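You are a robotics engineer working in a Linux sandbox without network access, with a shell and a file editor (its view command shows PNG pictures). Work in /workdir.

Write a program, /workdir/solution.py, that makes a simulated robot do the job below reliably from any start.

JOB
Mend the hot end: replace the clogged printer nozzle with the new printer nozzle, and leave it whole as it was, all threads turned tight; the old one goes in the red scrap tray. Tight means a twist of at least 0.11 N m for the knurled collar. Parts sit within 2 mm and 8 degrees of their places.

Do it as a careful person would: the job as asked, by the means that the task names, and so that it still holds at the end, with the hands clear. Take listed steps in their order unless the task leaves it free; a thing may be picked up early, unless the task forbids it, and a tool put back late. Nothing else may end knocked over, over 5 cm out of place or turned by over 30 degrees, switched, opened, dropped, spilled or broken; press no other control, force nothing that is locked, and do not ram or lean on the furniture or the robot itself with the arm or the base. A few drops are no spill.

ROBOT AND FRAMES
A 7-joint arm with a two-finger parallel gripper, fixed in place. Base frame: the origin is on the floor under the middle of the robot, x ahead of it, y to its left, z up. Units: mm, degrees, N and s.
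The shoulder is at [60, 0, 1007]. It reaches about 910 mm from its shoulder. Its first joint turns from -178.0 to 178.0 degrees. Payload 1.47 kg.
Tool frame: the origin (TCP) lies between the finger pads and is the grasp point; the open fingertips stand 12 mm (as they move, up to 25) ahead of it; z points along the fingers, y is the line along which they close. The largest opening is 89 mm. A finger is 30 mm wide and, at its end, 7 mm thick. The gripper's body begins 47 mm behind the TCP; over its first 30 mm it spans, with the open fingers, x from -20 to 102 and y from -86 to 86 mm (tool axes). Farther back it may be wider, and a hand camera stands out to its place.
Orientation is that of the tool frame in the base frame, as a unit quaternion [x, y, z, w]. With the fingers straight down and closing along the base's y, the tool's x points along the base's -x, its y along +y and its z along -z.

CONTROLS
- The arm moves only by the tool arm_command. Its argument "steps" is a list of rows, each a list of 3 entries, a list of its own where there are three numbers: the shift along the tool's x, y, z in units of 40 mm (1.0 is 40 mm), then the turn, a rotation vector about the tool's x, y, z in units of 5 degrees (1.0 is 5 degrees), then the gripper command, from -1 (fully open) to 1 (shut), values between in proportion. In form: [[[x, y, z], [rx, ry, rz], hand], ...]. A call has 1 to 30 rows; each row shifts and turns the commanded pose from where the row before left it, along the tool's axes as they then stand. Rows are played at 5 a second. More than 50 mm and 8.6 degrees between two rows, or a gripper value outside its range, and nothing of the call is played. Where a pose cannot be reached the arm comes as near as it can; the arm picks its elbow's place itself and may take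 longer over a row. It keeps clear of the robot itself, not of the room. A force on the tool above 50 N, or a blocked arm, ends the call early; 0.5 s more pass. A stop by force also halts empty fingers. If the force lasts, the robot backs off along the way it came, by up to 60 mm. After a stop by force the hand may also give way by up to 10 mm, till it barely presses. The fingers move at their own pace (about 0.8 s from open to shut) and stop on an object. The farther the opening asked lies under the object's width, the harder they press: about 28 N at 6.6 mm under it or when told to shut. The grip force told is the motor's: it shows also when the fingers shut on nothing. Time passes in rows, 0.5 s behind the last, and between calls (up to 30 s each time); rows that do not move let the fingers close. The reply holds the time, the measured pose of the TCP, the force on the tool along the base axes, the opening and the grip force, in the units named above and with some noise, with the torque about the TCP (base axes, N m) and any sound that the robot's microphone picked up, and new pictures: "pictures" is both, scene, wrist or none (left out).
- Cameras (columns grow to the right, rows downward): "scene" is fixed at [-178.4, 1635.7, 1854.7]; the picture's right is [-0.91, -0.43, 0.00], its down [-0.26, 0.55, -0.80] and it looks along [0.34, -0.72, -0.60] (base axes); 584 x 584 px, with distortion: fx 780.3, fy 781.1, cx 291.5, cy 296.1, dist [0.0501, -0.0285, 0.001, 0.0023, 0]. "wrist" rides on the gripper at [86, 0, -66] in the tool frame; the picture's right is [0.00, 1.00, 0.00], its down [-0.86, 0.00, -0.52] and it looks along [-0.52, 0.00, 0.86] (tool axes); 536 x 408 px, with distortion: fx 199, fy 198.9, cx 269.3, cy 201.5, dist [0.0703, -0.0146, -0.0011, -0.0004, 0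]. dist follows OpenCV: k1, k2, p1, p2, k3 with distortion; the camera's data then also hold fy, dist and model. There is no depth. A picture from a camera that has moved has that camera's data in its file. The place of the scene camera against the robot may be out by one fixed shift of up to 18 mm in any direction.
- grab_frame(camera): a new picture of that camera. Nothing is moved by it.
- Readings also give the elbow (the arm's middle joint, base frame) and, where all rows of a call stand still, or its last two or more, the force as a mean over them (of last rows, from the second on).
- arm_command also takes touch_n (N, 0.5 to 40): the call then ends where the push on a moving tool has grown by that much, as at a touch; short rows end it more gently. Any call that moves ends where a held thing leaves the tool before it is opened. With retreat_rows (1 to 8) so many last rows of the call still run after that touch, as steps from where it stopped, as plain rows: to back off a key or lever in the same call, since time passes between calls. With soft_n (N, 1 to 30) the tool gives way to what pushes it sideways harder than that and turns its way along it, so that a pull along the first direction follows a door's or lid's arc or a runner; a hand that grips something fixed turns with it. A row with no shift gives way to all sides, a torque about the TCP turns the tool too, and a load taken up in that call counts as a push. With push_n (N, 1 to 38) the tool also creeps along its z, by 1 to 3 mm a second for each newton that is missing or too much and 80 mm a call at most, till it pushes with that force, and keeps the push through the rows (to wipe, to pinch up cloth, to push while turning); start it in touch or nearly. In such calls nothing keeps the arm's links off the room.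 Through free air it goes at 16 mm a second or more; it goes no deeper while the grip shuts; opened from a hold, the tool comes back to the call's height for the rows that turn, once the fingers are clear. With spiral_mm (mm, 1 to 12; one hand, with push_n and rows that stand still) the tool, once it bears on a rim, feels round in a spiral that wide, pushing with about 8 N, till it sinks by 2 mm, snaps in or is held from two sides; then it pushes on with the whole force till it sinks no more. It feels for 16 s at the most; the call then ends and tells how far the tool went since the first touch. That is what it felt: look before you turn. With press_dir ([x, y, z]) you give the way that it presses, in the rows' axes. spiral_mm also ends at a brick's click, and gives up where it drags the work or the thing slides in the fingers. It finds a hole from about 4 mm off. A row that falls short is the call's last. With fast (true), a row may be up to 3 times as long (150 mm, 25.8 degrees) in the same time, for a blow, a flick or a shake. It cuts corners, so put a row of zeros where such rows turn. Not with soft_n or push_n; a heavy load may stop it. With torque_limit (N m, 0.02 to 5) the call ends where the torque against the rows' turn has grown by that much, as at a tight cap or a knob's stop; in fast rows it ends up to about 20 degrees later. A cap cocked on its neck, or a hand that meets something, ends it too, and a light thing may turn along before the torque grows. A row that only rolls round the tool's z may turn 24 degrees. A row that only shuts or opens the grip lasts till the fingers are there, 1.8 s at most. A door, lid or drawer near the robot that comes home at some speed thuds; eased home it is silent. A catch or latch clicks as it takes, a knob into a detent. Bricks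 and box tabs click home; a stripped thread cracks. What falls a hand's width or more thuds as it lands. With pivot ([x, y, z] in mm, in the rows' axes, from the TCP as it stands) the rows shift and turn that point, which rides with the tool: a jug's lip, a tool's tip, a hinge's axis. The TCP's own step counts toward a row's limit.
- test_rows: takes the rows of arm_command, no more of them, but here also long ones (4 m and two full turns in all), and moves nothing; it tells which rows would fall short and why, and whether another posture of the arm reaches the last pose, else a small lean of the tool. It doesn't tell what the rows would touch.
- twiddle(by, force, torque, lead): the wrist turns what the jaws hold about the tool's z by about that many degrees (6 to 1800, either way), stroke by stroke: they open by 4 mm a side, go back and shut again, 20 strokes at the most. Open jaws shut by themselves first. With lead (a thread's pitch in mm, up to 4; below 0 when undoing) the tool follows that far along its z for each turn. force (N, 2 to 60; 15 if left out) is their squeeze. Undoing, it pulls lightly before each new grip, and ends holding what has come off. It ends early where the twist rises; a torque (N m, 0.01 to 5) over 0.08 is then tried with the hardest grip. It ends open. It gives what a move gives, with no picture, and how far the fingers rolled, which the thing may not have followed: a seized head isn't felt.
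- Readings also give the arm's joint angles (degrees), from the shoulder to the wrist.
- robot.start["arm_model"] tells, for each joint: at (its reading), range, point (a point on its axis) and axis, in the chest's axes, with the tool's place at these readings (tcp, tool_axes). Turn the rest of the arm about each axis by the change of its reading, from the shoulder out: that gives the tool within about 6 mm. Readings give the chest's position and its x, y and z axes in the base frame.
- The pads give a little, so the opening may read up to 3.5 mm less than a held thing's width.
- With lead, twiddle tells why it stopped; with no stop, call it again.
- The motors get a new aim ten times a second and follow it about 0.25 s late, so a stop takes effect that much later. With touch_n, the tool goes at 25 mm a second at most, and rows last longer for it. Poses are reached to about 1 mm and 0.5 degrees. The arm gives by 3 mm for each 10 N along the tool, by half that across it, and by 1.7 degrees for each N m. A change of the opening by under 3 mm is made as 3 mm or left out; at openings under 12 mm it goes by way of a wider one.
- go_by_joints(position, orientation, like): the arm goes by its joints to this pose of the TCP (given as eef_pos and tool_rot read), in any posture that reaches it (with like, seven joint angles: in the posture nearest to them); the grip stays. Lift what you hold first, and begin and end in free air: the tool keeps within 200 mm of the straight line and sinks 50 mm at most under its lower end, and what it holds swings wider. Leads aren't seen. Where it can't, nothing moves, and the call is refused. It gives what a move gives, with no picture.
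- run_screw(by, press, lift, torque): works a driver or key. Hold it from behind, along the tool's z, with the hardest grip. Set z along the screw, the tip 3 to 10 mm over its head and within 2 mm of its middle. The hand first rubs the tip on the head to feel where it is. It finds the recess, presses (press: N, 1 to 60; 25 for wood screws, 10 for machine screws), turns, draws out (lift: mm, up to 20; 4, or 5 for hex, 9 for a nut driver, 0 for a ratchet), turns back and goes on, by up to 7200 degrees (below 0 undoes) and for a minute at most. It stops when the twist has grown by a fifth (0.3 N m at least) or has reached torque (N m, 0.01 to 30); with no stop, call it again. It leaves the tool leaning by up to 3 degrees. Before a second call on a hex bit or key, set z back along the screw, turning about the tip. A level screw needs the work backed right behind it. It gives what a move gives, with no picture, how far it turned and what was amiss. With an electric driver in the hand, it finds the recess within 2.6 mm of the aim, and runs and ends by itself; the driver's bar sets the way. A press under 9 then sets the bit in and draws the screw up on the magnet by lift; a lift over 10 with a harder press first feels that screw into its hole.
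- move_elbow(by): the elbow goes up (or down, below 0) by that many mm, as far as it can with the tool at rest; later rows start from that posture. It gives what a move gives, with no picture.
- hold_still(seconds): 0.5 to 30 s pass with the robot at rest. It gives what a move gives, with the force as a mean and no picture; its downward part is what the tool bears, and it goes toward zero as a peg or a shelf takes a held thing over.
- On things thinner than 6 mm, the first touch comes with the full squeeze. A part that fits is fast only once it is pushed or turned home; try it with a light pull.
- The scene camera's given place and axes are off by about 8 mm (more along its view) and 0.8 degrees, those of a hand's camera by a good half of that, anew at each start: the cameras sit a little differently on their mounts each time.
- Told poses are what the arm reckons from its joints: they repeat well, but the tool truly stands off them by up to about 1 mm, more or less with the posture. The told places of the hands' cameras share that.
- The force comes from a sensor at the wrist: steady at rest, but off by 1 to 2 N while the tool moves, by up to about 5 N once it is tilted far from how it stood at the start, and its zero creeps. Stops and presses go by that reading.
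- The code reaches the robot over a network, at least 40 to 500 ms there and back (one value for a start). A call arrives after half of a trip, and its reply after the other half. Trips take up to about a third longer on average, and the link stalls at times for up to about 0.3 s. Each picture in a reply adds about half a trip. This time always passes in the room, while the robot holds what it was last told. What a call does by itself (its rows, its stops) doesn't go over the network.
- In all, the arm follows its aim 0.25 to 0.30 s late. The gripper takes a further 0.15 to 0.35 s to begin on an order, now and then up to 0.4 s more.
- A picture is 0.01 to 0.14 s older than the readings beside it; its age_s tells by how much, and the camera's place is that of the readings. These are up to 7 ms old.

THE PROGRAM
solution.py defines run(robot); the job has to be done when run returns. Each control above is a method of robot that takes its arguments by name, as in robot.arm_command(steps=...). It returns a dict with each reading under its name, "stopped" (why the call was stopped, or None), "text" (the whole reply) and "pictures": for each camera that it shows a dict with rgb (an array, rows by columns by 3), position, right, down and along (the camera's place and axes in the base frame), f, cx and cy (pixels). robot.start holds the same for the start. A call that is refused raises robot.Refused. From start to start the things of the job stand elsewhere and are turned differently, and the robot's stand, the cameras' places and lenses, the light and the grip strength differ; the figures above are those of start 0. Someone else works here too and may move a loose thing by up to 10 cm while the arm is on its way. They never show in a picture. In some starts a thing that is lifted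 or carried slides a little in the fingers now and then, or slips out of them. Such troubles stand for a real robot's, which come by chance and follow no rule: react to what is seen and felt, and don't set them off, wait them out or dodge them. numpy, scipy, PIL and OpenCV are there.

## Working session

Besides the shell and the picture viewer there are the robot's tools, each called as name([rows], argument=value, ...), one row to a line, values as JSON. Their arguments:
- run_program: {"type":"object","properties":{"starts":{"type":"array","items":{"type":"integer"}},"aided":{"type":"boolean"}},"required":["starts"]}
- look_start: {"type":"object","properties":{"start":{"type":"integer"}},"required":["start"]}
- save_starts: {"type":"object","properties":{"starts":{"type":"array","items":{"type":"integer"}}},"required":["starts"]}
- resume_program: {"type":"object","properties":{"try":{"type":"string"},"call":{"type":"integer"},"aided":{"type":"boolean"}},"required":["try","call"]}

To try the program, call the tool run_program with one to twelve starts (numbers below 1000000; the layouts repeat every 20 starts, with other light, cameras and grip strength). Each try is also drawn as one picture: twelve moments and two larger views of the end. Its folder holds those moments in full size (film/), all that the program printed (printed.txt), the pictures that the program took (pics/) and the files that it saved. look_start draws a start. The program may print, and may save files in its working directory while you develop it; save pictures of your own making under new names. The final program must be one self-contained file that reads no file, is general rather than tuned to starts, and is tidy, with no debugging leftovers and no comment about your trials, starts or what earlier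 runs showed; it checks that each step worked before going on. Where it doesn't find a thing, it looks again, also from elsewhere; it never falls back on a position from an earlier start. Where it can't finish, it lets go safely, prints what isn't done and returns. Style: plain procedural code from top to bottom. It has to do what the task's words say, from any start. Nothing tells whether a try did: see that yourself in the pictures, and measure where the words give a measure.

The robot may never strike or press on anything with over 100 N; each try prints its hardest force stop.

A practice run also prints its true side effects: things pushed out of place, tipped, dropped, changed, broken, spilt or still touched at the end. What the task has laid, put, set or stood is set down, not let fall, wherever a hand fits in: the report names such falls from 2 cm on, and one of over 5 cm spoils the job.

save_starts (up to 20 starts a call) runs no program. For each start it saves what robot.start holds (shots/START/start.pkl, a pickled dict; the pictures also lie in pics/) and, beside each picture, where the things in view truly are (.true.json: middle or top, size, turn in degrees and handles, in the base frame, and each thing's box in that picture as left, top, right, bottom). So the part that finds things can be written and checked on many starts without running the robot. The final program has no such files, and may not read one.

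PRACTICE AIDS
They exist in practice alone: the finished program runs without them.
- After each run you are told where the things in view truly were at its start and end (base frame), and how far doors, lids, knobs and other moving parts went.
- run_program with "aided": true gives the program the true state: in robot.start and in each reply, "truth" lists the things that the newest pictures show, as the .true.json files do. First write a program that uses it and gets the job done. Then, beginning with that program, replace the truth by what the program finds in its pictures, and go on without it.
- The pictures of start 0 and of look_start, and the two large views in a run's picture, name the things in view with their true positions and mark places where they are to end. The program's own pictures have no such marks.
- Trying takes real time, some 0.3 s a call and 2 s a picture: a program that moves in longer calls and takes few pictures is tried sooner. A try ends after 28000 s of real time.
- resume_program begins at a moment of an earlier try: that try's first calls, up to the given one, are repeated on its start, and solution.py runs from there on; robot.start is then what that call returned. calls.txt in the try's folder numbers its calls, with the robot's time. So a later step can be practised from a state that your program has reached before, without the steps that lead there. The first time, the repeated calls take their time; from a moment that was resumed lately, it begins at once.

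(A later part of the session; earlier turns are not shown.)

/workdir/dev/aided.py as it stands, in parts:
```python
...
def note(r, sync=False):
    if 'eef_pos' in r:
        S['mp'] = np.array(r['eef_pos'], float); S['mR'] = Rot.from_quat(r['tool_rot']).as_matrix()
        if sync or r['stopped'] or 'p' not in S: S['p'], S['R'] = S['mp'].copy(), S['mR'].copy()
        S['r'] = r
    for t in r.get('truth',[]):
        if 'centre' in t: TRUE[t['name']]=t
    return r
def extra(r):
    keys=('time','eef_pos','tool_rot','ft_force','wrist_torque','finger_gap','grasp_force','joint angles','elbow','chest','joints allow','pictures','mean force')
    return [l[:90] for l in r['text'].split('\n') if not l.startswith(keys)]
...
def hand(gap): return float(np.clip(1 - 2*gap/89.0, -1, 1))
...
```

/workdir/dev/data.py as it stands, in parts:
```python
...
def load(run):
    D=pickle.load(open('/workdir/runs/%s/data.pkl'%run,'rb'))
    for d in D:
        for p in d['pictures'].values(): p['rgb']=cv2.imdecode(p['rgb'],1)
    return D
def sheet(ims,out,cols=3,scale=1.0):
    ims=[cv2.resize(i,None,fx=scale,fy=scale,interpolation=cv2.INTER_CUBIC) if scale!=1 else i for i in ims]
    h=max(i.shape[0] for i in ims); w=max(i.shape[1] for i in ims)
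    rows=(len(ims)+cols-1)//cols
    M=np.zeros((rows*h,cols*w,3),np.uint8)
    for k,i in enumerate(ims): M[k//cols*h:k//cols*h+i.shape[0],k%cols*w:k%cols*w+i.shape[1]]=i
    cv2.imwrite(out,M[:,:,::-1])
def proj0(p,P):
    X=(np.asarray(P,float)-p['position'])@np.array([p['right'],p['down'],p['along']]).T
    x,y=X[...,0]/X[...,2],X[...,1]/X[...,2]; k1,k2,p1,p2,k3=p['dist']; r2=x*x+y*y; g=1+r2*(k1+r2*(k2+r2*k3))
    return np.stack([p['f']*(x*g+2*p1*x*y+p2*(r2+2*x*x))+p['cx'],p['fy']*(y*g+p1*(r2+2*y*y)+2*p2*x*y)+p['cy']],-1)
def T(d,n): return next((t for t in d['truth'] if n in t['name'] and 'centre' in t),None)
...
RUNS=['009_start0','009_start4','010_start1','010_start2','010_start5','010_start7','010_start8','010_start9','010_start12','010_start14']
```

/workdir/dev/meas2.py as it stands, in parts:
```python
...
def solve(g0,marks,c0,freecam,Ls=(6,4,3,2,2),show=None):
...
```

View /workdir/dev/m.png

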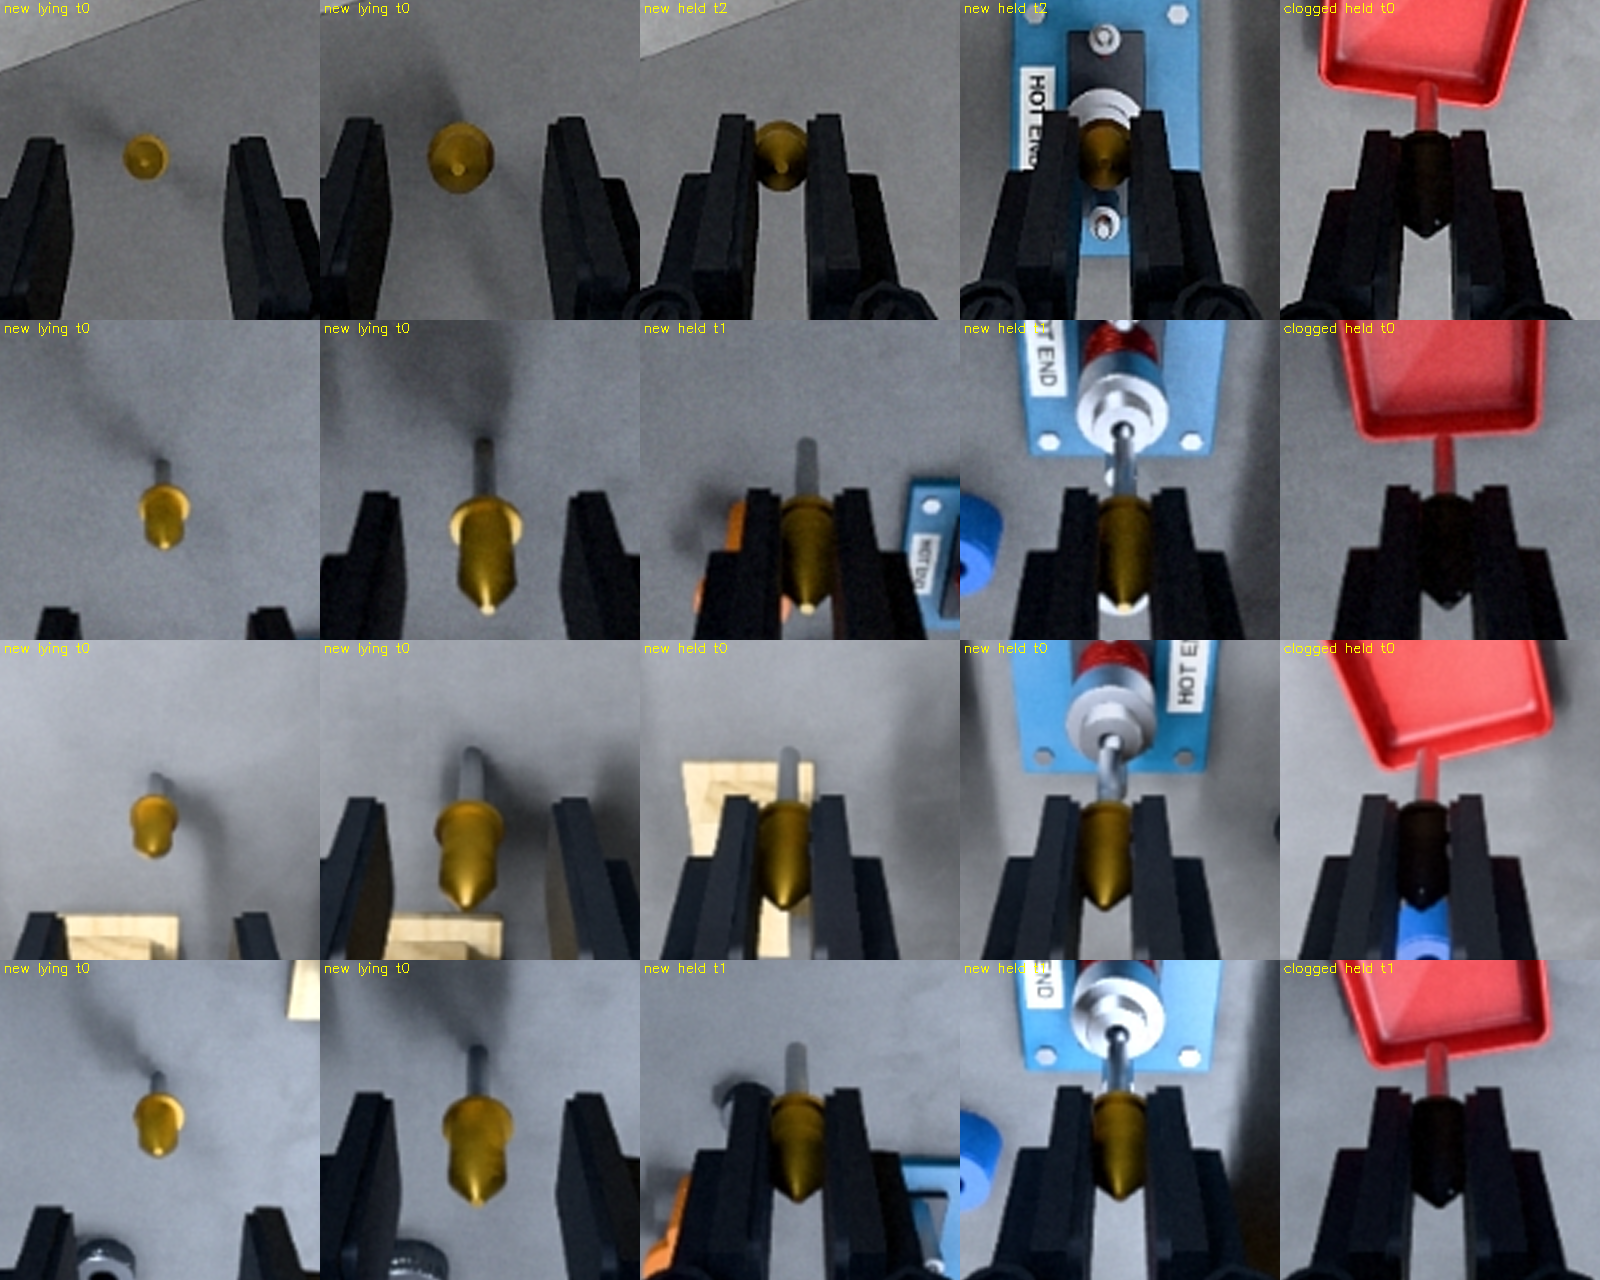

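```bash
mkdir -p /workdir/src; cd /workdir/src; cat > p1_geometry.py <<'E'
"""Replace the clogged nozzle of a printer hot end.

The duct, the sock and the collar come off, the clogged nozzle goes into the scrap tray, the new one
goes in, and the three parts go back on. Things are found by fitting their outlines to the pictures.
Poses are 4 x 4 matrices in the base frame (mm); a thing's origin is the middle of its foot.
"""
import cv2
import numpy as np
from scipy.spatial.transform import Rotation

# ---------------------------------------------------------------- geometry

UP = np.array([0.0, 0.0, 1.0])


def pose(rotation=np.eye(3), point=(0, 0, 0)):
    matrix = np.eye(4)
    matrix[:3, :3], matrix[:3, 3] = rotation, point
    return matrix


def shift(x=0.0, y=0.0, z=0.0):
    return pose(point=(x, y, z))


def turn(x=0.0, y=0.0, z=0.0):
    """Pose turned by a rotation vector given in degrees."""
    return pose(cv2.Rodrigues(np.radians([x, y, z]))[0])


def pointing_down(heading, lean=0.0):
    """Tool axes with the camera's side opposite the heading; a positive lean lifts that side."""
    return turn(z=heading) @ turn(y=180 + lean)


def apply(matrix, points):
    """Points carried by a pose, or by each of a stack of poses."""
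    return np.asarray(points, float) @ np.swapaxes(matrix[..., :3, :3], -1, -2) + (
        matrix[..., None, :3, 3] if matrix.ndim > 2 else matrix[:3, 3])


def inverse(matrix):
    return np.linalg.inv(matrix)


def length(vectors):
    return np.linalg.norm(vectors, axis=-1)


def unit(vectors):
    return vectors / np.maximum(length(vectors), 1e-9)[..., None]


def wrap(degrees):
    return (degrees + 180) % 360 - 180


def bearing(vector):
    return np.degrees(np.arctan2(vector[..., 1], vector[..., 0]))


def angle(a, b):
    return np.degrees(np.arccos(np.clip(np.sum(unit(a) * unit(b), -1), -1, 1)))


def tilt(matrix):
    return angle(matrix[..., :3, 2], UP)


def turned(*profile, x=0.0):
    """Corner points of a convex turned solid, from (height, radius) pairs."""
    a = np.linspace(0, 2 * np.pi, 36, endpoint=False)
    return np.vstack([np.c_[x + r * np.cos(a), r * np.sin(a), np.full(len(a), z)] for z, r in profile])


def block(xs, ys, zs):
    return np.array([[x, y, z] for x in xs for y in ys for z in zs], float)


E
cat > p2_things.py <<'E'
# ---------------------------------------------------------------- the things

# Colour contrasts (weights of red, green and blue) and the hue (degrees) and saturation that go with them.
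COLOURS = {
    'orange': ((1, 0, -1), (12, 33), (0.40, 1)),
    'blue': ((-0.3, -0.7, 1), (208, 236), (0.50, 1)),
    'sky': ((-1, 0, 1), (188, 212), (0.33, 1)),
    'red': ((1, -1, 0), (-18, 11), (0.42, 1)),
    'brass': ((0.5, 0.5, -1), (31, 58), (0.50, 1)),
    'wood': ((1, 0, -1), (28, 56), (0.16, 0.55)),
    'dark': ((-0.4, -0.3, -0.3), None, None),
    'steel': ((0.33, 0.34, 0.33), None, None),
}

DUCT = [turned((27, 24), (35, 24)), block((-31, 31), (-6.7, 6.7), (27, 35)),
        turned((0, 7.5), (35, 7.5), x=-31), turned((0, 7.5), (35, 7.5), x=31)]
NOZZLE = [turned((30, 8), (32, 8)), turned((32, 6), (45, 6), (53, 1.2))]
STEM = [turned((0, 2.5), (30, 2.5))]
PLATE = [block((-54.5, 54.5), (-39.5, 39.5), (0, 7.2))]
CORE = [turned((8, 14), (58, 14)), turned((58, 9), (66, 9)),
        turned((8, 6), (60, 6), x=-31), turned((8, 6), (60, 6), x=31)]
SEAT = {'duct': 50.0, 'sock': 46.0, 'collar': 59.0, 'old nozzle': 36.0, 'new nozzle': 36.0}

# Each thing is a list of (colour, convex solids); earlier entries hide later ones.
SHAPES = {
    'hot end': [('orange', [solid + (0, 0, SEAT['duct']) for solid in DUCT]),
                (None, CORE + [turned((46, 18), (75, 18))]), ('sky', PLATE)],
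    'mount': [(None, CORE), ('sky', PLATE)],
    'duct': [('orange', DUCT)],
    'sock': [('blue', [turned((0, 18), (29, 18))])],
    'collar': [('steel', [turned((0, 14), (13, 14))])],
    'old nozzle': [('dark', NOZZLE), ('steel', STEM)],
    'new nozzle': [('brass', NOZZLE), ('steel', STEM)],
    'tray': [('red', [block((-50, 50), (-40, 40), (0, 22))])],
    'stand': [('wood', [block((-55, 55), (-32, 32), (0, 6)), block((-45, 45), (-16, 16), (6, 36))])],
}
# Circles on the end faces, which tell top from bottom: height, radius and the way the face looks.
RINGS = {'collar': [(13, 6.5, 1), (0, 9.0, -1)], 'sock': [(29, 7.0, 1), (0, 14.5, -1)]}
# Tilts (degrees) at which a thing rests on a flat surface.
RESTS = {'duct': (0, 59, 180), 'sock': (0, 90, 180), 'collar': (0, 90, 180),
         'old nozzle': (0, 80, 100), 'new nozzle': (0, 80, 100)}

USUAL_BENCH_HEIGHT = 730.0      # only a first guess; the height is measured

world = {}      # the latest known pose of each thing
arm = {}        # the robot, its latest reading, and the correction of the hand camera's mount


def corners(name):
    return np.vstack([solid for _, solids in SHAPES[name] for solid in solids])


def middle(name):
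    return np.array([0, 0, corners(name)[:, 2].max() / 2])


def fingertip(gap):
    """How far the fingertips stand ahead of the TCP at an opening."""
    return np.sqrt(55 ** 2 - (gap / 2 - 9) ** 2) - 30


def hand_boxes(gap):
    """Fingers, links and body as (low corner, high corner) in the tool frame."""
    y, z = gap / 2, fingertip(gap)
    side = [((-15, y, z - 22), (15, y + 7, z)), ((-15, y, z - 45), (15, y + 14, z - 22)),
            ((-19, min(y, 16), -70), (19, y + 36, z - 45))]
    other = [((lo[0], -hi[1], lo[2]), (hi[0], -lo[1], hi[2])) for lo, hi in side]
    return np.array(side + other + [((-38, -60, -150), (38, 60, -60))], float)


E
cat > p3_vision.py <<'E'
# ---------------------------------------------------------------- pictures

def tool_pose(reading):
    return pose(Rotation.from_quat(reading['tool_rot']).as_matrix(), reading['eef_pos'])


def make_view(reading, camera):
    """A white-balanced picture with its camera and the state of the hand."""
    picture = reading['pictures'][camera]
    rgb = picture['rgb'].astype(np.float32)
    sample = rgb[::4, ::4].reshape(-1, 3)
    level = sample.mean(1)
    sample = sample[(level > 50) & (level < 220) & (np.ptp(sample, axis=1) < 0.35 * level)]
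    if len(sample) > 100:
        rgb /= np.median(sample / sample.mean(1, keepdims=True), axis=0)
    axes = np.array([picture['right'], picture['down'], picture['along']], float).T
    return {'rgb': rgb, 'on hand': camera == 'wrist', 'tool': tool_pose(reading), 'gap': reading['finger_gap'],
            'told': pose(Rotation.from_matrix(axes).as_matrix(), picture['position']),
            'focal': np.array([picture['f'], picture.get('fy', picture['f'])]),
            'centre': np.array([picture['cx'], picture['cy']]),
            'dist': np.array(picture.get('dist', np.zeros(5)), float), 'slopes': {}}


def camera_pose(view):
    return view['told'] @ arm['mount'] if view['on hand'] else view['told']


def project(view, points):
    """Pixels of points; those far outside the field of view are pulled in to just outside it."""
    camera = camera_pose(view)
    local = (points - camera[:3, 3]) @ camera[:3, :3]
    flat = local[..., :2] / np.maximum(local[..., 2:], 1.0)
    flat = flat / np.maximum(length(flat) / 1.9, 1)[..., None]
    x, y = flat[..., 0], flat[..., 1]
    k1, k2, p1, p2, k3 = view['dist']
    r2 = x * x + y * y
    radial = 1 + r2 * (k1 + r2 * (k2 + r2 * k3))
    bent = np.stack([x * radial + 2 * p1 * x * y + p2 * (r2 + 2 * x * x),
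                     y * radial + p1 * (r2 + 2 * y * y) + 2 * p2 * x * y], -1)
    return bent * view['focal'] + view['centre']


def point_at_height(view, pixel, height):
    """Where a pixel's ray meets a level plane, or None."""
    bent = ((pixel - view['centre']) / view['focal']).reshape(1, 1, 2)
    camera = camera_pose(view)
    ray = camera[:3, :3] @ np.r_[cv2.undistortPoints(bent, np.eye(3), view['dist']).ravel(), 1]
    return camera[:3, 3] + ray * (height - camera[2, 3]) / ray[2] if ray[2] < -0.2 else None


def in_sight(view, points, margin=1.5):
    """Which points lie in the picture and are not behind the hand."""
    pixels = project(view, points)
    seen = np.all((pixels > 3) & (pixels < np.array(view['rgb'].shape[1::-1]) - 4), axis=1)
    if view['on hand']:
        to_tool = inverse(view['tool'])
        eye = apply(to_tool, camera_pose(view)[:3, 3])
        rays = (apply(to_tool, points) - eye)[:, None] + 1e-9
        boxes = hand_boxes(view['gap'])
        a, b = (boxes[:, 0] - margin - eye) / rays, (boxes[:, 1] + margin - eye) / rays
        enter, leave = np.minimum(a, b).max(-1), np.maximum(a, b).min(-1)
        seen &= ~np.any((enter < leave) & (enter < 1) & (leave > 0), axis=1)
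    return seen


def slopes(view, colour):
    """Gradient of a colour contrast over the picture."""
    if colour not in view['slopes']:
        contrast = cv2.GaussianBlur(view['rgb'] @ np.float32(COLOURS[colour][0]), (0, 0), 0.7)
        view['slopes'][colour] = np.dstack([cv2.Scharr(contrast, -1, 1, 0), cv2.Scharr(contrast, -1, 0, 1)]) / 32
    return view['slopes'][colour]


def colour_mask(view, colour):
    """Pixels of a colour; for the colourless parts, those that stand out from the plain bench."""
    rgb = cv2.GaussianBlur(view['rgb'], (0, 0), 0.7)
    hue, saturation, value = cv2.split(cv2.cvtColor(rgb, cv2.COLOR_RGB2HSV))
    _, hues, saturations = COLOURS[colour]
    if hues:
        return (((hue - hues[0]) % 360 < hues[1] - hues[0]) & (saturation >= saturations[0])
                & (saturation <= saturations[1]) & (saturation * value > 22))
    if colour == 'dark':
        return value < 0.5 * cv2.medianBlur(np.uint8(np.clip(value, 0, 255)), 61)
    edges = (length(slopes(view, colour)) > 4 + 0.05 * value) & (saturation * value < 40)
    return cv2.morphologyEx(np.uint8(edges), cv2.MORPH_CLOSE, np.ones((5, 5))) > 0


# ---------------------------------------------------------------- outlines

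def border(view, solid, place):
    """Points about 1.5 pixels apart on a convex solid's silhouette, with their outward normals."""
    pixels = project(view, apply(place, solid))
    hull = cv2.convexHull(np.float32(pixels), returnPoints=False)[:, 0]
    ahead = np.roll(hull, -1)
    sides = np.maximum(length(pixels[ahead] - pixels[hull]), 1e-6)
    ends = np.cumsum(sides)
    along = np.arange(0, ends[-1], max(1.5, ends[-1] / 200))
    side = np.searchsorted(ends, along, 'right')
    step = solid[ahead[side]] - solid[hull[side]]
    points = solid[ahead[side]] - step * ((ends[side] - along) / sides[side])[:, None]
    tangent = unit(project(view, apply(place, points + 0.01 * step)) - project(view, apply(place, points)))
    return points, tangent[:, ::-1] * (1, -1)


def outline(view, name, place):
    """The visible outline of a thing as a list of (colour, points in the thing's frame, normals)."""
    covered = np.zeros(view['rgb'].shape[:2], np.uint8)
    limit = np.array(covered.shape[::-1]) - 1
    curves = []
    for colour, solids in SHAPES[name]:
        borders = [border(view, solid, place) for solid in solids]
        traces = [project(view, apply(place, points)) for points, _ in borders]
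        for trace in traces:
            cv2.fillPoly(covered, [np.int32(trace * 8)], 1, shift=3)
        points, normals = (np.vstack(column) for column in zip(*borders))
        outside = np.clip(np.int32(np.rint(np.vstack(traces) + 1.7 * normals)), 0, limit)
        free = covered[outside[:, 1], outside[:, 0]] == 0
        if colour:
            curves.append((colour, points[free], normals[free]))
    eye = apply(inverse(place), camera_pose(view)[:3, 3])
    for height, radius, facing in RINGS.get(name, ()):
        if unit(eye - (0, 0, height))[2] * facing > 0.25:
            curves.append(('steel', *border(view, turned((height, radius)), place)))
    seen = [in_sight(view, apply(place, points)) for _, points, _ in curves]
    return [(colour, points[ok], normals[ok]) for (colour, points, normals), ok in zip(curves, seen) if ok.any()]


def edge_strength(view, colour, pixels, normals):
    """How strongly the contrast falls along the normals, counting only edges that run the right way."""
    slope = cv2.remap(slopes(view, colour), np.float32(pixels), None, cv2.INTER_CUBIC)
    fall = -np.sum(slope * normals[:, None], -1)
    fall = np.abs(fall) if colour == 'steel' else np.maximum(fall, 0)
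    return fall * (fall / np.maximum(length(slope), 1e-3)) ** 4


def find_edges(view, name, place, reach):
    """Outline points, their normals, the pixels of the edges near them, and the edges' weights."""
    found = [(np.zeros((0, 3)), np.zeros((0, 2)), np.zeros((0, 2)), np.zeros(0))]
    offsets = np.arange(-reach, reach + 0.1, 0.25)
    for colour, points, normals in outline(view, name, place):
        pixels = project(view, apply(place, points))
        strength = edge_strength(view, colour, pixels[:, None] + offsets[:, None] * normals[:, None], normals)
        peaks = np.zeros_like(strength)
        peaks[:, 1:-1] = strength[:, 1:-1] * (strength[:, 1:-1] >= np.maximum(strength[:, 2:], strength[:, :-2]))
        best = np.argmax(peaks / (1 + (offsets / reach) ** 2), axis=1)
        weights = np.clip((peaks[np.arange(len(best)), best] - 2) / 4, 0, 1)
        found.append((points, normals, pixels + offsets[best, None] * normals, weights))
    return [np.concatenate(column) for column in zip(*found)]


def support(view, name, place):
    """The share of a thing's visible outline that the picture bears out."""
    points, normals, edges, weights = find_edges(view, name, place, 2.0)
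    miss = np.sum((project(view, apply(place, points)) - edges) * normals, -1)
    return np.sum(weights * np.exp(-(miss / 1.2) ** 4)) / max(len(points), 25)


def fit(name, guess, views, play, reaches=(6, 3, 2, 2), axes=np.eye(4), calibrate=False):
    """Move a pose onto the edges in the views.

    play holds the expected shifts (mm) and turns (degrees) along the given axes. With calibrate, the
    hand camera's mount is fitted as well.
    """
    pivot = pose(axes[:3, :3], apply(guess, middle(name)))
    relative, mount = inverse(pivot) @ guess, arm['mount']
    scale = np.r_[play, (6, 6, 10, 1, 1, 1) if calibrate else ()]
    free = np.flatnonzero(scale)

    def placed(x):
        change = x * scale
        if calibrate:
            arm['mount'] = mount @ shift(*change[6:9]) @ turn(*change[9:])
        return pivot @ shift(*change[:3]) @ turn(*change[3:6]) @ relative

    def misses(x):
        place = placed(x)
        return np.concatenate([np.sum((project(view, apply(place, points)) - edges) * normals, -1)
                               for view, (points, normals, edges, _) in zip(views, found)])

    x = np.zeros(len(scale))
    for reach in reaches:
        found = [find_edges(view, name, placed(x), reach) for view in views]
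        strengths = np.concatenate([edges[3] for edges in found])
        miss = misses(x)
        jacobian = np.array([(misses(x + 1e-3 * step) - miss) / 1e-3 for step in np.eye(len(x))[free]]).T
        change = np.zeros(len(free))
        for _ in range(6):
            weights = strengths / (1 + ((miss + jacobian @ change) / (0.25 * reach)) ** 2)
            normal = jacobian.T * weights
            change = -np.linalg.solve(normal @ jacobian + np.eye(len(free)), normal @ miss + x[free])
        x[free] += change
    return placed(x)


def slide(view, name, place, reach):
    """Shift a pose on the level by up to reach pixels to where its outline matches best: (score, pose)."""
    step = max(1.0, reach / 14)
    span = np.arange(-reach, reach + 0.1, step)
    shifts = np.stack(np.meshgrid(span, span), -1).reshape(-1, 2)
    total, count = np.zeros(len(shifts)), 0
    for colour, points, normals in outline(view, name, place):
        pixels = project(view, apply(place, points[::2]))
        strength = edge_strength(view, colour, pixels[:, None] + shifts, normals[::2])
        total += np.sum(strength / (strength + 4), axis=0)
        count += len(pixels)
    centre = apply(place, middle(name))
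    moved = point_at_height(view, project(view, centre) + shifts[np.argmax(total)], centre[2])
    if moved is None:
        return 0.0, place
    return total.max() / max(count, 8), shift(*(moved - centre)) @ place


E
cat > ../dev/lib.py <<'E'
import sys,glob,json,pickle,time
sys.path.insert(0,'/workdir/dev')
for _f in sorted(glob.glob('/workdir/src/p[1-9]*.py')): exec(compile(open(_f).read(),_f,'exec'))
from data import load,sheet,T,RUNS
np.set_printoptions(precision=2,suppress=True,linewidth=170)
def draw(view,items,box=None,scale=2):
    im=np.uint8(np.clip(view['rgb'],0,255)); im=cv2.resize(im,None,fx=scale,fy=scale,interpolation=cv2.INTER_CUBIC)
    for name,place in items:
        for c,p,n in outline(view,name,place):
            for q in project(view,apply(place,p)): cv2.circle(im,tuple(np.int32(np.rint((q+.5)*scale-.5)).tolist()),1 if scale>2 else 0,(0,255,0),-1)
    if box is not None:
        c=(project(view,box[0])+.5)*scale; h=box[1]*scale
        im=cv2.getRectSubPix(im,(2*h,2*h),(float(round(c[0]))+.5,float(round(c[1]))+.5))
    return im
def trueH(d):
    t=T(d,'duct'); return shift(t['centre'][0],t['centre'][1],730)@turn(z=t['yaw'])
E
cd ../dev; cat > t1.py <<'E'
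from lib import *
out={}
for r in RUNS:
    D=load(r); H0=trueH(D[0]); arm['mount']=np.eye(4)
    V=[make_view(d,'wrist') for d in D[:10]]
    t=time.time()
    s,H=slide(V[0],'hot end',shift(12,-9,0)@H0@turn(z=3),25)
    H=fit('hot end',H,V[:1],(20,20,10,0,0,10))
    for k in range(2,11):
        H=fit('hot end',H,V[:k],(20,20,20,0,0,10),(14,8,4,2) if k<10 else (4,2,2,2),calibrate=True)
    M=arm['mount']; e=inverse(H0)@H
    print(r,'err',e[:3,3],'%.2f'%bearing(e[:3,0]),'cam',M[:3,3],Rotation.from_matrix(M[:3,:3]).as_rotvec(degrees=True),np.array([support(v,'hot end',H) for v in V]),'%.1f'%(time.time()-t))
    out[r]=(H,M)
pickle.dump(out,open('cal.pkl','wb'))
sheet([draw(v,[('hot end',H)],scale=1) for v in V[:9]],'m.png',3)
E
python3 t1.py
```

```text
009_start0 err [-0.79 -1.23  0.05] 0.39 cam [2.   2.29 2.05] [ 0.07  0.29 -0.07] [0.92 0.95 0.95 0.88 0.93 0.93 0.93 0.81 0.9  0.89] 1.3
009_start4 err [ 0.38 -0.31  0.89] 0.18 cam [  1.88   0.1  -14.44] [-0.24  0.15 -0.03] [0.91 0.95 0.96 0.92 0.92 0.91 0.93 0.94 0.81 0.88] 1.3
010_start1 err [ 0.37 -0.84  0.82] 0.08 cam [-2.17 -4.99  4.19] [ 0.27  0.09 -0.05] [0.88 0.91 0.95 0.9  0.92 0.9  0.9  0.95 0.89 0.86] 1.3
010_start2 err [-0.33  0.44  1.48] 0.11 cam [ 2.63 -0.62 -5.28] [-0.21  0.18 -0.16] [0.85 0.89 0.89 0.88 0.87 0.88 0.89 0.93 0.82 0.85] 1.2
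010_start5 err [ 0.91 -0.09  0.97] 0.09 cam [-2.11 -2.48 -7.16] [-0.83  0.3   0.3 ] [0.88 0.94 0.89 0.9  0.92 0.86 0.89 0.88 0.88 0.86] 1.3
010_start7 err [0.48 0.19 3.86] 0.20 cam [ 0.39  2.99 -6.47] [-0.4   0.32 -0.15] [0.85 0.84 0.94 0.84 0.87 0.8  0.84 0.64 0.61 0.83] 1.3
010_start8 err [ 0.12 -0.65  1.41] 0.14 cam [ 1.06  2.06 -7.73] [-0.25  0.22 -0.13] [0.93 0.94 0.96 0.9  0.9  0.89 0.92 0.95 0.87 0.89] 1.3
010_start9 err [1.05 0.18 0.86] -0.32 cam [ 5.62  0.37 -2.25] [-0.25 -0.55  0.51] [0.85 0.89 0.92 0.89 0.87 0.88 0.87 0.9  0.85 0.82] 1.3
010_start12 err [-1.12  0.57  1.88] -0.17 cam [ 3.8  -0.72  1.46] [ 0.34 -0.53  0.14] [0.8  0.93 0.9  0.89 0.92 0.9  0.91 0.88 0.91 0.85] 1.3Traceback (most recent call last):
  File "/workdir/dev/t1.py", line 10, in <module>
    H=fit('hot end',H,V[:k],(20,20,20,0,0,10),(14,8,4,2) if k<10 else (4,2,2,2),calibrate=True)
  File "/workdir/src/p3_vision.py", line 182, in fit
    found = [find_edges(view, name, placed(x), reach) for view in views]
             ~~~~~~~~~~^^^^^^^^^^^^^^^^^^^^^^^^^^^^^^
  File "/workdir/src/p3_vision.py", line 140, in find_edges
    for colour, points, normals in outline(view, name, place):
                                   ~~~~~~~^^^^^^^^^^^^^^^^^^^
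  File "/workdir/src/p3_vision.py", line 111, in outline
    borders = [border(view, solid, place) for solid in solids]
               ~~~~~~^^^^^^^^^^^^^^^^^^^^
  File "/workdir/src/p3_vision.py", line 99, in border
    step = solid[ahead[side]] - solid[hull[side]]
                 ~~~~~^^^^^^
IndexError: index 6 is out of bounds for axis 0 with size 6
```

View /workdir/dev/m.png

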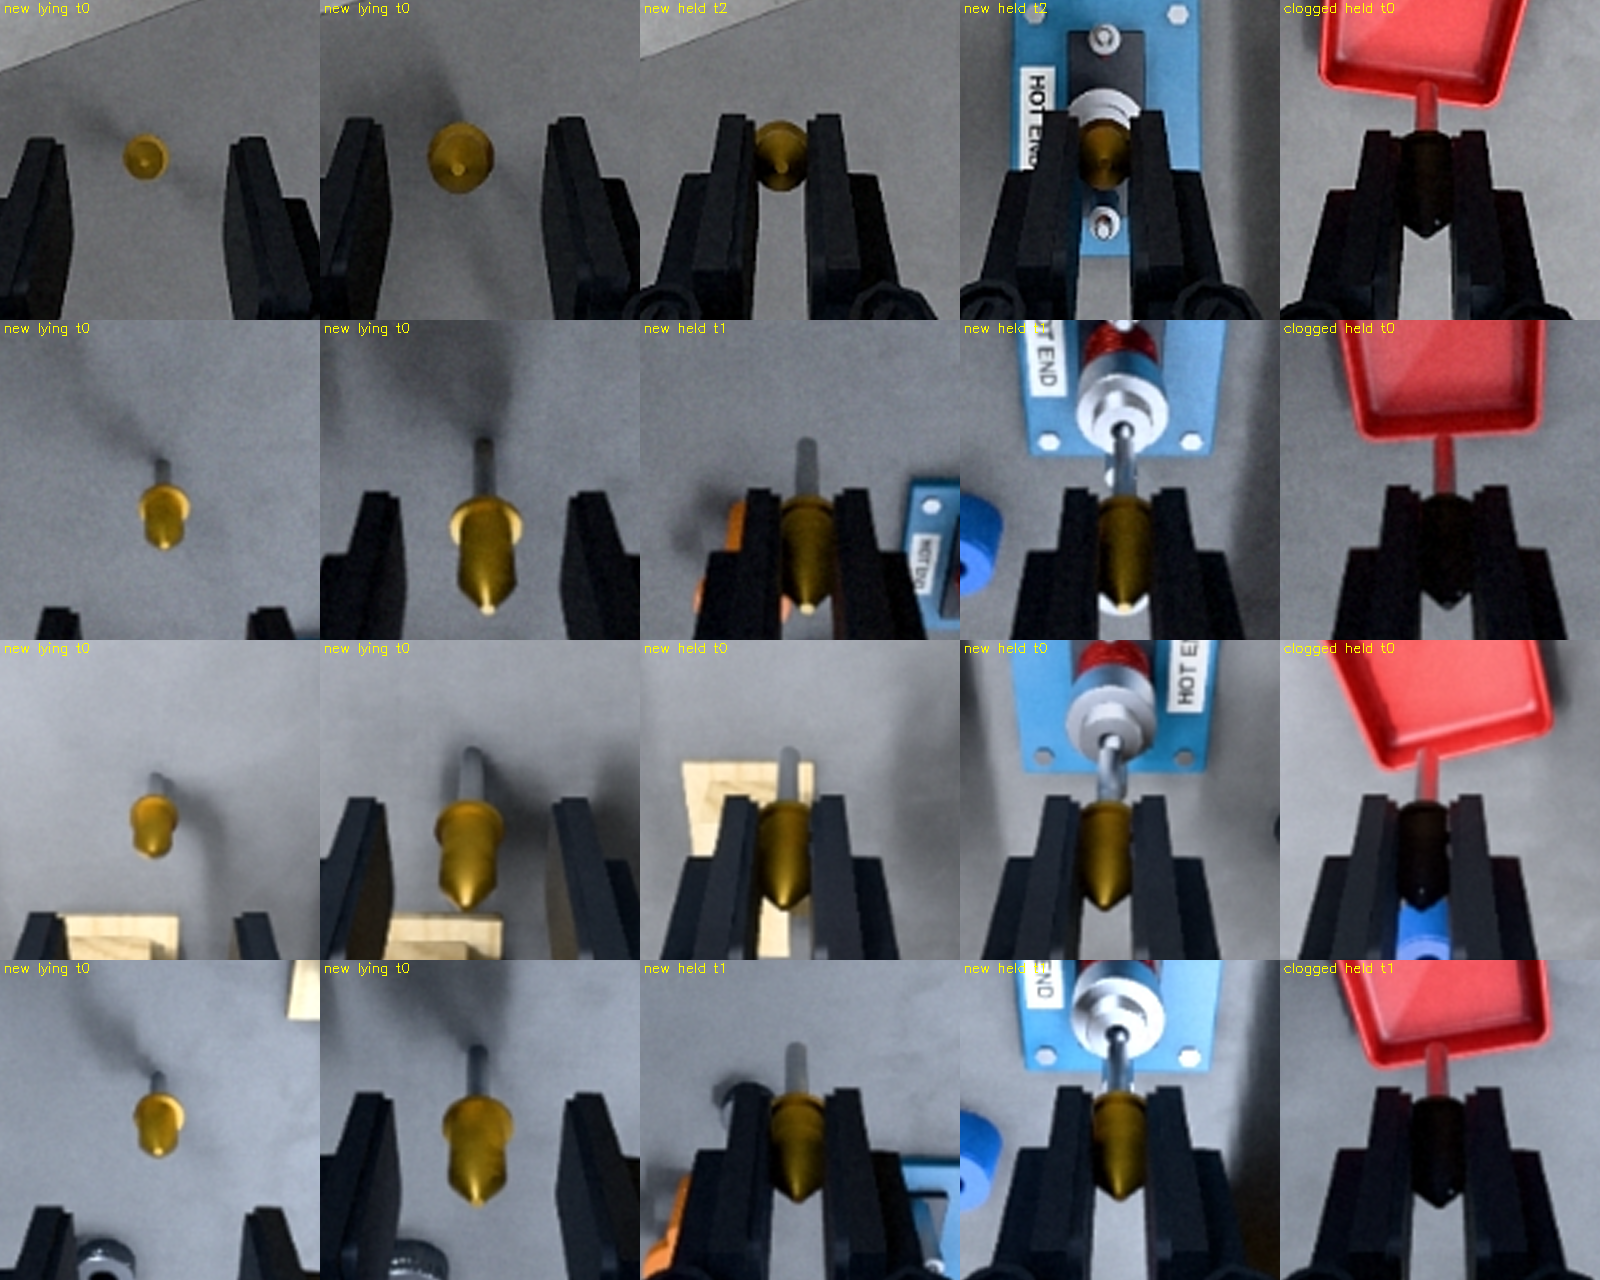

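```bash
cd /workdir/dev; sed -i 's/along = np.arange(0, ends\[-1\], max(1.5, ends\[-1\] \/ 200))/along = np.linspace(0, ends[-1], int(np.clip(ends[-1] \/ 1.5, 4, 200)), endpoint=False)/' ../src/p3_vision.py
cat > t1.py <<'E'
from lib import *
out={}
for r in RUNS:
    D=load(r); H0=trueH(D[0]); arm['mount']=np.eye(4)
    V=[make_view(d,'wrist') for d in D[:10]]
    s,H=slide(V[0],'hot end',shift(12,-9,0)@H0@turn(z=3),25)
    H=fit('hot end',H,V[:1],(20,20,0,0,0,10))
    for k in range(2,11):
        H=fit('hot end',H,V[:k],(20,20,0,0,0,10),(14,8,4,2) if k<10 else (4,2,2,2),calibrate=True)
    M=arm['mount']; e=inverse(H0)@H
    print(r,'err',e[:3,3],'%.2f'%bearing(e[:3,0]),'cam',M[:3,3],Rotation.from_matrix(M[:3,:3]).as_rotvec(degrees=True),np.array([support(v,'hot end',H) for v in V]))
    out[r]=(H,M)
pickle.dump(out,open('cal.pkl','wb'))
E
python3 t1.py; cat > t2.py <<'E'
from lib import *
C=pickle.load(open('cal.pkl','rb')); ims=[]
for r,i in (('010_start12',2),('010_start12',39),('009_start4',2),('010_start14',47)):
    D=load(r); arm['mount']=C[r][1]; v=make_view(D[i],'wrist')
    im=np.uint8(255*np.clip(v['rgb']/255,0,1)**.55); S=4; im=cv2.resize(im,None,fx=S,fy=S,interpolation=cv2.INTER_CUBIC)
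    for lo,hi in hand_boxes(v['gap'])[:3]:
        B=block(*zip(lo,hi))
        for a in range(8):
            for b in (1,2,4):
                if a&b==0:
                    q=(project(v,apply(v['tool'],np.linspace(B[a],B[a|b],10)))+.5)*S-.5
                    cv2.polylines(im,[np.int32(q)],False,(0,255,0),1)
    c=np.int32(project(v,apply(v['tool'],[0,v['gap']/2+14,0]))*S)
    ims.append(cv2.getRectSubPix(im,(760,620),(float(c[0]),float(c[1]+60))))
sheet(ims,'m.png',2)
E
python3 t2.py
```

```text
009_start0 err [-0.79 -1.23  0.  ] 0.38 cam [2.02 2.25 2.07] [ 0.07  0.29 -0.07] [0.9  0.96 0.95 0.88 0.94 0.92 0.93 0.81 0.9  0.89]
009_start4 err [ 0.42 -0.29  0.  ] 0.16 cam [  1.9   -0.51 -14.1 ] [-0.3   0.15 -0.  ] [0.89 0.94 0.95 0.93 0.94 0.92 0.92 0.93 0.79 0.87]
010_start1 err [ 0.4  -0.84  0.  ] 0.08 cam [-2.19 -5.55  4.61] [ 0.23  0.1  -0.05] [0.88 0.9  0.94 0.91 0.93 0.9  0.91 0.93 0.87 0.83]
010_start2 err [-0.3   0.42  0.  ] 0.00 cam [ 2.81 -1.33 -4.17] [-0.21  0.13 -0.1 ] [0.87 0.9  0.9  0.88 0.89 0.89 0.88 0.91 0.77 0.72]
010_start5 err [ 0.89 -0.07  0.  ] 0.10 cam [-2.15 -3.15 -6.71] [-0.9   0.31  0.3 ] [0.86 0.95 0.88 0.89 0.94 0.86 0.89 0.85 0.87 0.86]
010_start7 err [0.37 0.19 0.  ] 0.22 cam [ 0.25  0.99 -3.3 ] [-0.43  0.36 -0.19] [0.84 0.83 0.94 0.84 0.89 0.8  0.84 0.66 0.6  0.67]
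010_start8 err [ 0.18 -0.62  0.  ] 0.13 cam [ 1.1   1.13 -7.03] [-0.32  0.22 -0.1 ] [0.91 0.92 0.96 0.92 0.94 0.9  0.91 0.95 0.82 0.81]
010_start9 err [1.11 0.18 0.  ] -0.35 cam [ 5.7  -0.24 -1.81] [-0.3  -0.57  0.53] [0.83 0.87 0.91 0.89 0.9  0.87 0.87 0.89 0.84 0.8 ]
010_start12 err [-1.08  0.58  0.  ] -0.21 cam [ 3.86 -1.85  2.67] [ 0.27 -0.54  0.17] [0.77 0.92 0.89 0.89 0.93 0.92 0.9  0.88 0.72 0.77]
010_start14 err [ 0.78 -0.8   0.  ] 0.21 cam [-0.56  2.39  6.52] [-0.51  0.19 -0.28] [0.86 0.89 0.94 0.91 0.94 0.89 0.89 0.88 0.87 0.81]
```

View /workdir/dev/m.png

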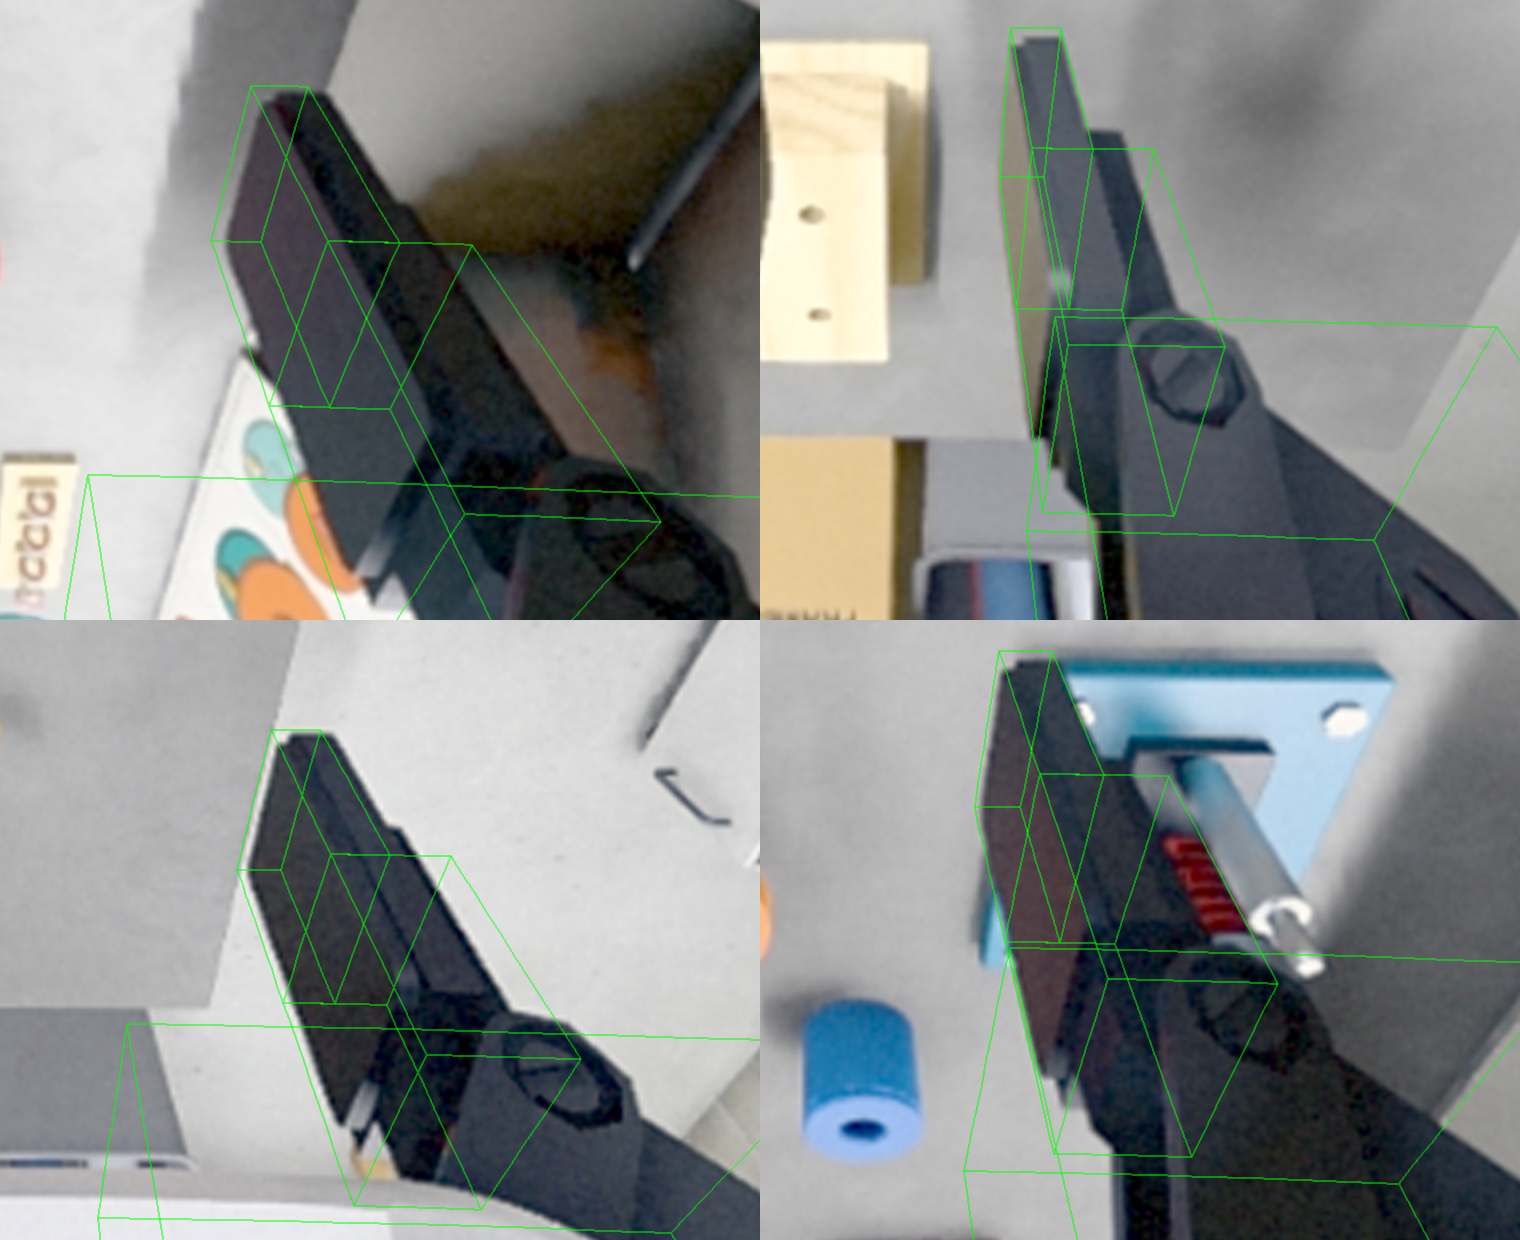

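```bash
cd /workdir/dev; cat > t3.py <<'E'
from lib import *
import lib
C=pickle.load(open('cal.pkl','rb'))
def fingers(g,w=14.5,t=7.5,dz=0,dy=0):
    y,z=g/2+dy,fingertip(g)+dz
    return [(None,[block((-16,16),(s*(y-1),s*(y+14)),(z-45,z-21)) for s in(-1,1)]),('dark',[block((-w,w),(s*y,s*(y+t)),(z-25,z)) for s in(-1,1)])]
old=lib.in_sight
lib.in_sight=lambda v,p,margin=1.5: np.ones(len(p),bool)
for r in RUNS:
    D=load(r); H,arm['mount']=C[r]; o=[]
    for d in D[:10]:
        v=make_view(d,'wrist'); SHAPES['fingers']=fingers(v['gap'])
        F=fit('fingers',v['tool'],[v],(5,5,10,0,0,0),(8,4,2,2),axes=v['tool'])
        o.append(np.r_[(inverse(v['tool'])@F)[:3,3],support(v,'fingers',F),v['gap']])
    print(r,np.median(o,0),np.std(o,0))
sheet([draw(v,[('fingers',F)],scale=2)],'m.png',1)
E
python3 t3.py
```

```text
009_start0 [ 1.18 -0.17 -2.14  0.9  88.8 ] [0.34 0.42 0.14 0.06 0.  ]
009_start4 [ 0.96 -0.14 -1.65  0.91 88.8 ] [0.45 0.33 0.16 0.03 0.  ]
010_start1 [ 1.56 -0.42 -1.93  0.88 88.8 ] [0.45 0.5  0.15 0.02 0.  ]
010_start2 [ 0.93  0.42 -1.44  0.91 88.8 ] [0.49 0.51 0.17 0.09 0.  ]
010_start5 [ 1.46 -0.25 -2.05  0.91 88.9 ] [0.36 0.53 0.2  0.04 0.  ]
010_start7 [ 1.11  0.41 -1.87  0.72 88.9 ] [0.55 0.54 0.32 0.11 0.  ]
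010_start8 [ 0.91 -0.18 -1.84  0.9  88.7 ] [0.66 0.43 0.22 0.06 0.  ]
010_start9 [ 0.99  0.06 -2.1   0.86 88.8 ] [0.51 0.39 0.35 0.07 0.  ]
010_start12 [ 1.06 -0.41 -2.04  0.89 88.9 ] [0.51 0.44 0.17 0.07 0.  ]
010_start14 [ 1.2  -0.32 -2.34  0.89 88.8 ] [0.41 0.47 0.16 0.07 0.  ]
```

```bash
cd /workdir/dev; cat > t4.py <<'E'
from lib import *
D=load('010_start8')
for d in D[:16]+D[39:46]:
    v=make_view(d,'wrist'); r=inverse(v['tool'])@v['told']
    e=v['told'][:3,3]-apply(v['tool'],[86,0,-66.5])
    print(d['tag'],v['tool'][:3,3],'hd %.0f'%bearing(-v['tool'][:3,0]),r[:3,3],e,Rotation.from_matrix(r[:3,:3]).as_rotvec(degrees=True), d['tool_rot'])
E
python3 t4.py
```

```text
over [ 410.2  350.6 1049.2] hd 15 [ 86.88  -0.12 -67.12] [-0.82 -0.34  0.62] [-24.39 -24.45  87.62] [-0.13, 0.992, -0.001, 0.002]
over [389.9 400.2 959.8] hd -90 [ 85.41  -0.29 -67.22] [-0.3  -0.59  0.72] [-24.39 -24.41  87.56] [0.707, 0.708, 0.001, 0.002]
over [389.8 399.9 960.3] hd 90 [ 87.21   0.32 -67.15] [-0.32 -1.21  0.64] [-24.37 -24.42  87.55] [0.708, -0.707, -0.001, -0.001]
cal [460.3 399.7 845. ] hd 90 [ 87.31   0.35 -67.25] [-0.34 -1.31  0.74] [-24.37 -24.44  87.61] [0.708, -0.706, -0.001, -0.001]
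cal [459.8 400.3 845.6] hd -180 [ 86.2    0.73 -67.1 ] [ 0.2  -0.73  0.6 ] [-24.32 -24.37  87.61] [1.0, 0.0, 0.0, 0.001]
cal [459.8 399.3 845.5] hd -90 [ 85.71  -0.69 -66.92] [-0.69 -0.29  0.42] [-24.56 -24.3   87.57] [0.707, 0.707, -0.001, 0.0]
cal [459.9 399.9 880. ] hd -90 [ 85.91  -0.49 -67.12] [-0.49 -0.09  0.62] [-24.55 -24.32  87.59] [0.707, 0.707, -0.001, 0.0]
cal [459.7 399.8 845.4] hd -40 [ 86.01  -0.99 -66.98] [-0.64 -0.75  0.48] [-24.39 -24.34  87.62] [0.343, 0.939, -0.001, 0.002]
cal [459.3 399.4 850.6] hd -90 [ 85.51  -0.43 -66.74] [-0.43 -0.35  0.43] [-24.31 -24.35  87.64] [0.689, 0.691, -0.153, 0.156]
cal [460.  399.6 850.3] hd -90 [ 86.35  -0.18 -67.23] [-0.18  0.    0.81] [-24.38 -24.42  87.57] [0.691, 0.689, 0.154, -0.153]
duct seated [459.8 399.6 823.4] hd -90 [ 85.41  -0.1  -67.44] [-0.1  -0.59  0.94] [-24.32 -24.32  87.63] [0.707, 0.707, -0.001, 0.001]
duct gripped [459.6 399.6 823.7] hd -90 [ 85.51  -0.19 -67.22] [-0.19 -0.49  0.72] [-24.4  -24.35  87.62] [0.707, 0.707, -0.001, 0.0]
duct held [459.6 399.7 880.7] hd -90 [ 85.81  -0.19 -67.02] [-0.19 -0.19  0.52] [-24.4  -24.34  87.64] [0.707, 0.707, -0.001, 0.0]
duct held [424.8 519.6 880.6] hd -90 [ 85.61  -0.49 -67.02] [-0.49 -0.39  0.52] [-24.37 -24.37  87.62] [0.707, 0.707, -0.001, 0.0]
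duct held [424.5 519.4 783.4] hd -90 [ 85.71   0.11 -67.12] [ 0.11 -0.29  0.62] [-24.38 -24.4   87.62] [0.707, 0.707, -0.001, 0.0]
duct laid [425.  519.4 803.2] hd -90 [ 85.8   -0.49 -67.1 ] [-0.49 -0.2   0.6 ] [-24.5  -24.36  87.66] [0.707, 0.707, -0.001, -0.001]
new lying [521.1 640.  848.6] hd -126 [ 86.4   -0.13 -67.29] [-0.18 -0.03  0.88] [-24.4  -24.42  87.59] [0.849, 0.434, 0.268, -0.137]
new lying [521.  640.2 819.5] hd -126 [ 86.25   0.13 -67.4 ] [-0.08 -0.33  0.88] [-24.37 -24.37  87.58] [0.849, 0.434, 0.268, -0.137]
new lying [520.7 640.4 789.2] hd -126 [ 86.24   0.21 -67.28] [ 0.02 -0.33  0.78] [-24.39 -24.39  87.59] [0.849, 0.434, 0.268, -0.137]
new gripped [520.7 640.4 789.3] hd -126 [ 86.24   0.21 -67.28] [ 0.02 -0.33  0.78] [-24.39 -24.39  87.59] [0.849, 0.434, 0.268, -0.137]
new held [521.  640.1 880.7] hd -126 [ 86.35   0.19 -67.69] [-0.08 -0.43  1.18] [-24.41 -24.39  87.57] [0.849, 0.434, 0.268, -0.137]
new held [459.9 384.5 879.7] hd -90 [ 86.11  -0.37 -67.37] [-0.36 -0.41  0.77] [-24.34 -24.32  87.59] [0.674, 0.675, 0.212, -0.214]
new held [459.1 384.5 860.1] hd -90 [ 86.38  -0.07 -67.06] [-0.06 -0.01  0.67] [-24.33 -24.32  87.59] [0.674, 0.675, 0.212, -0.214]
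```

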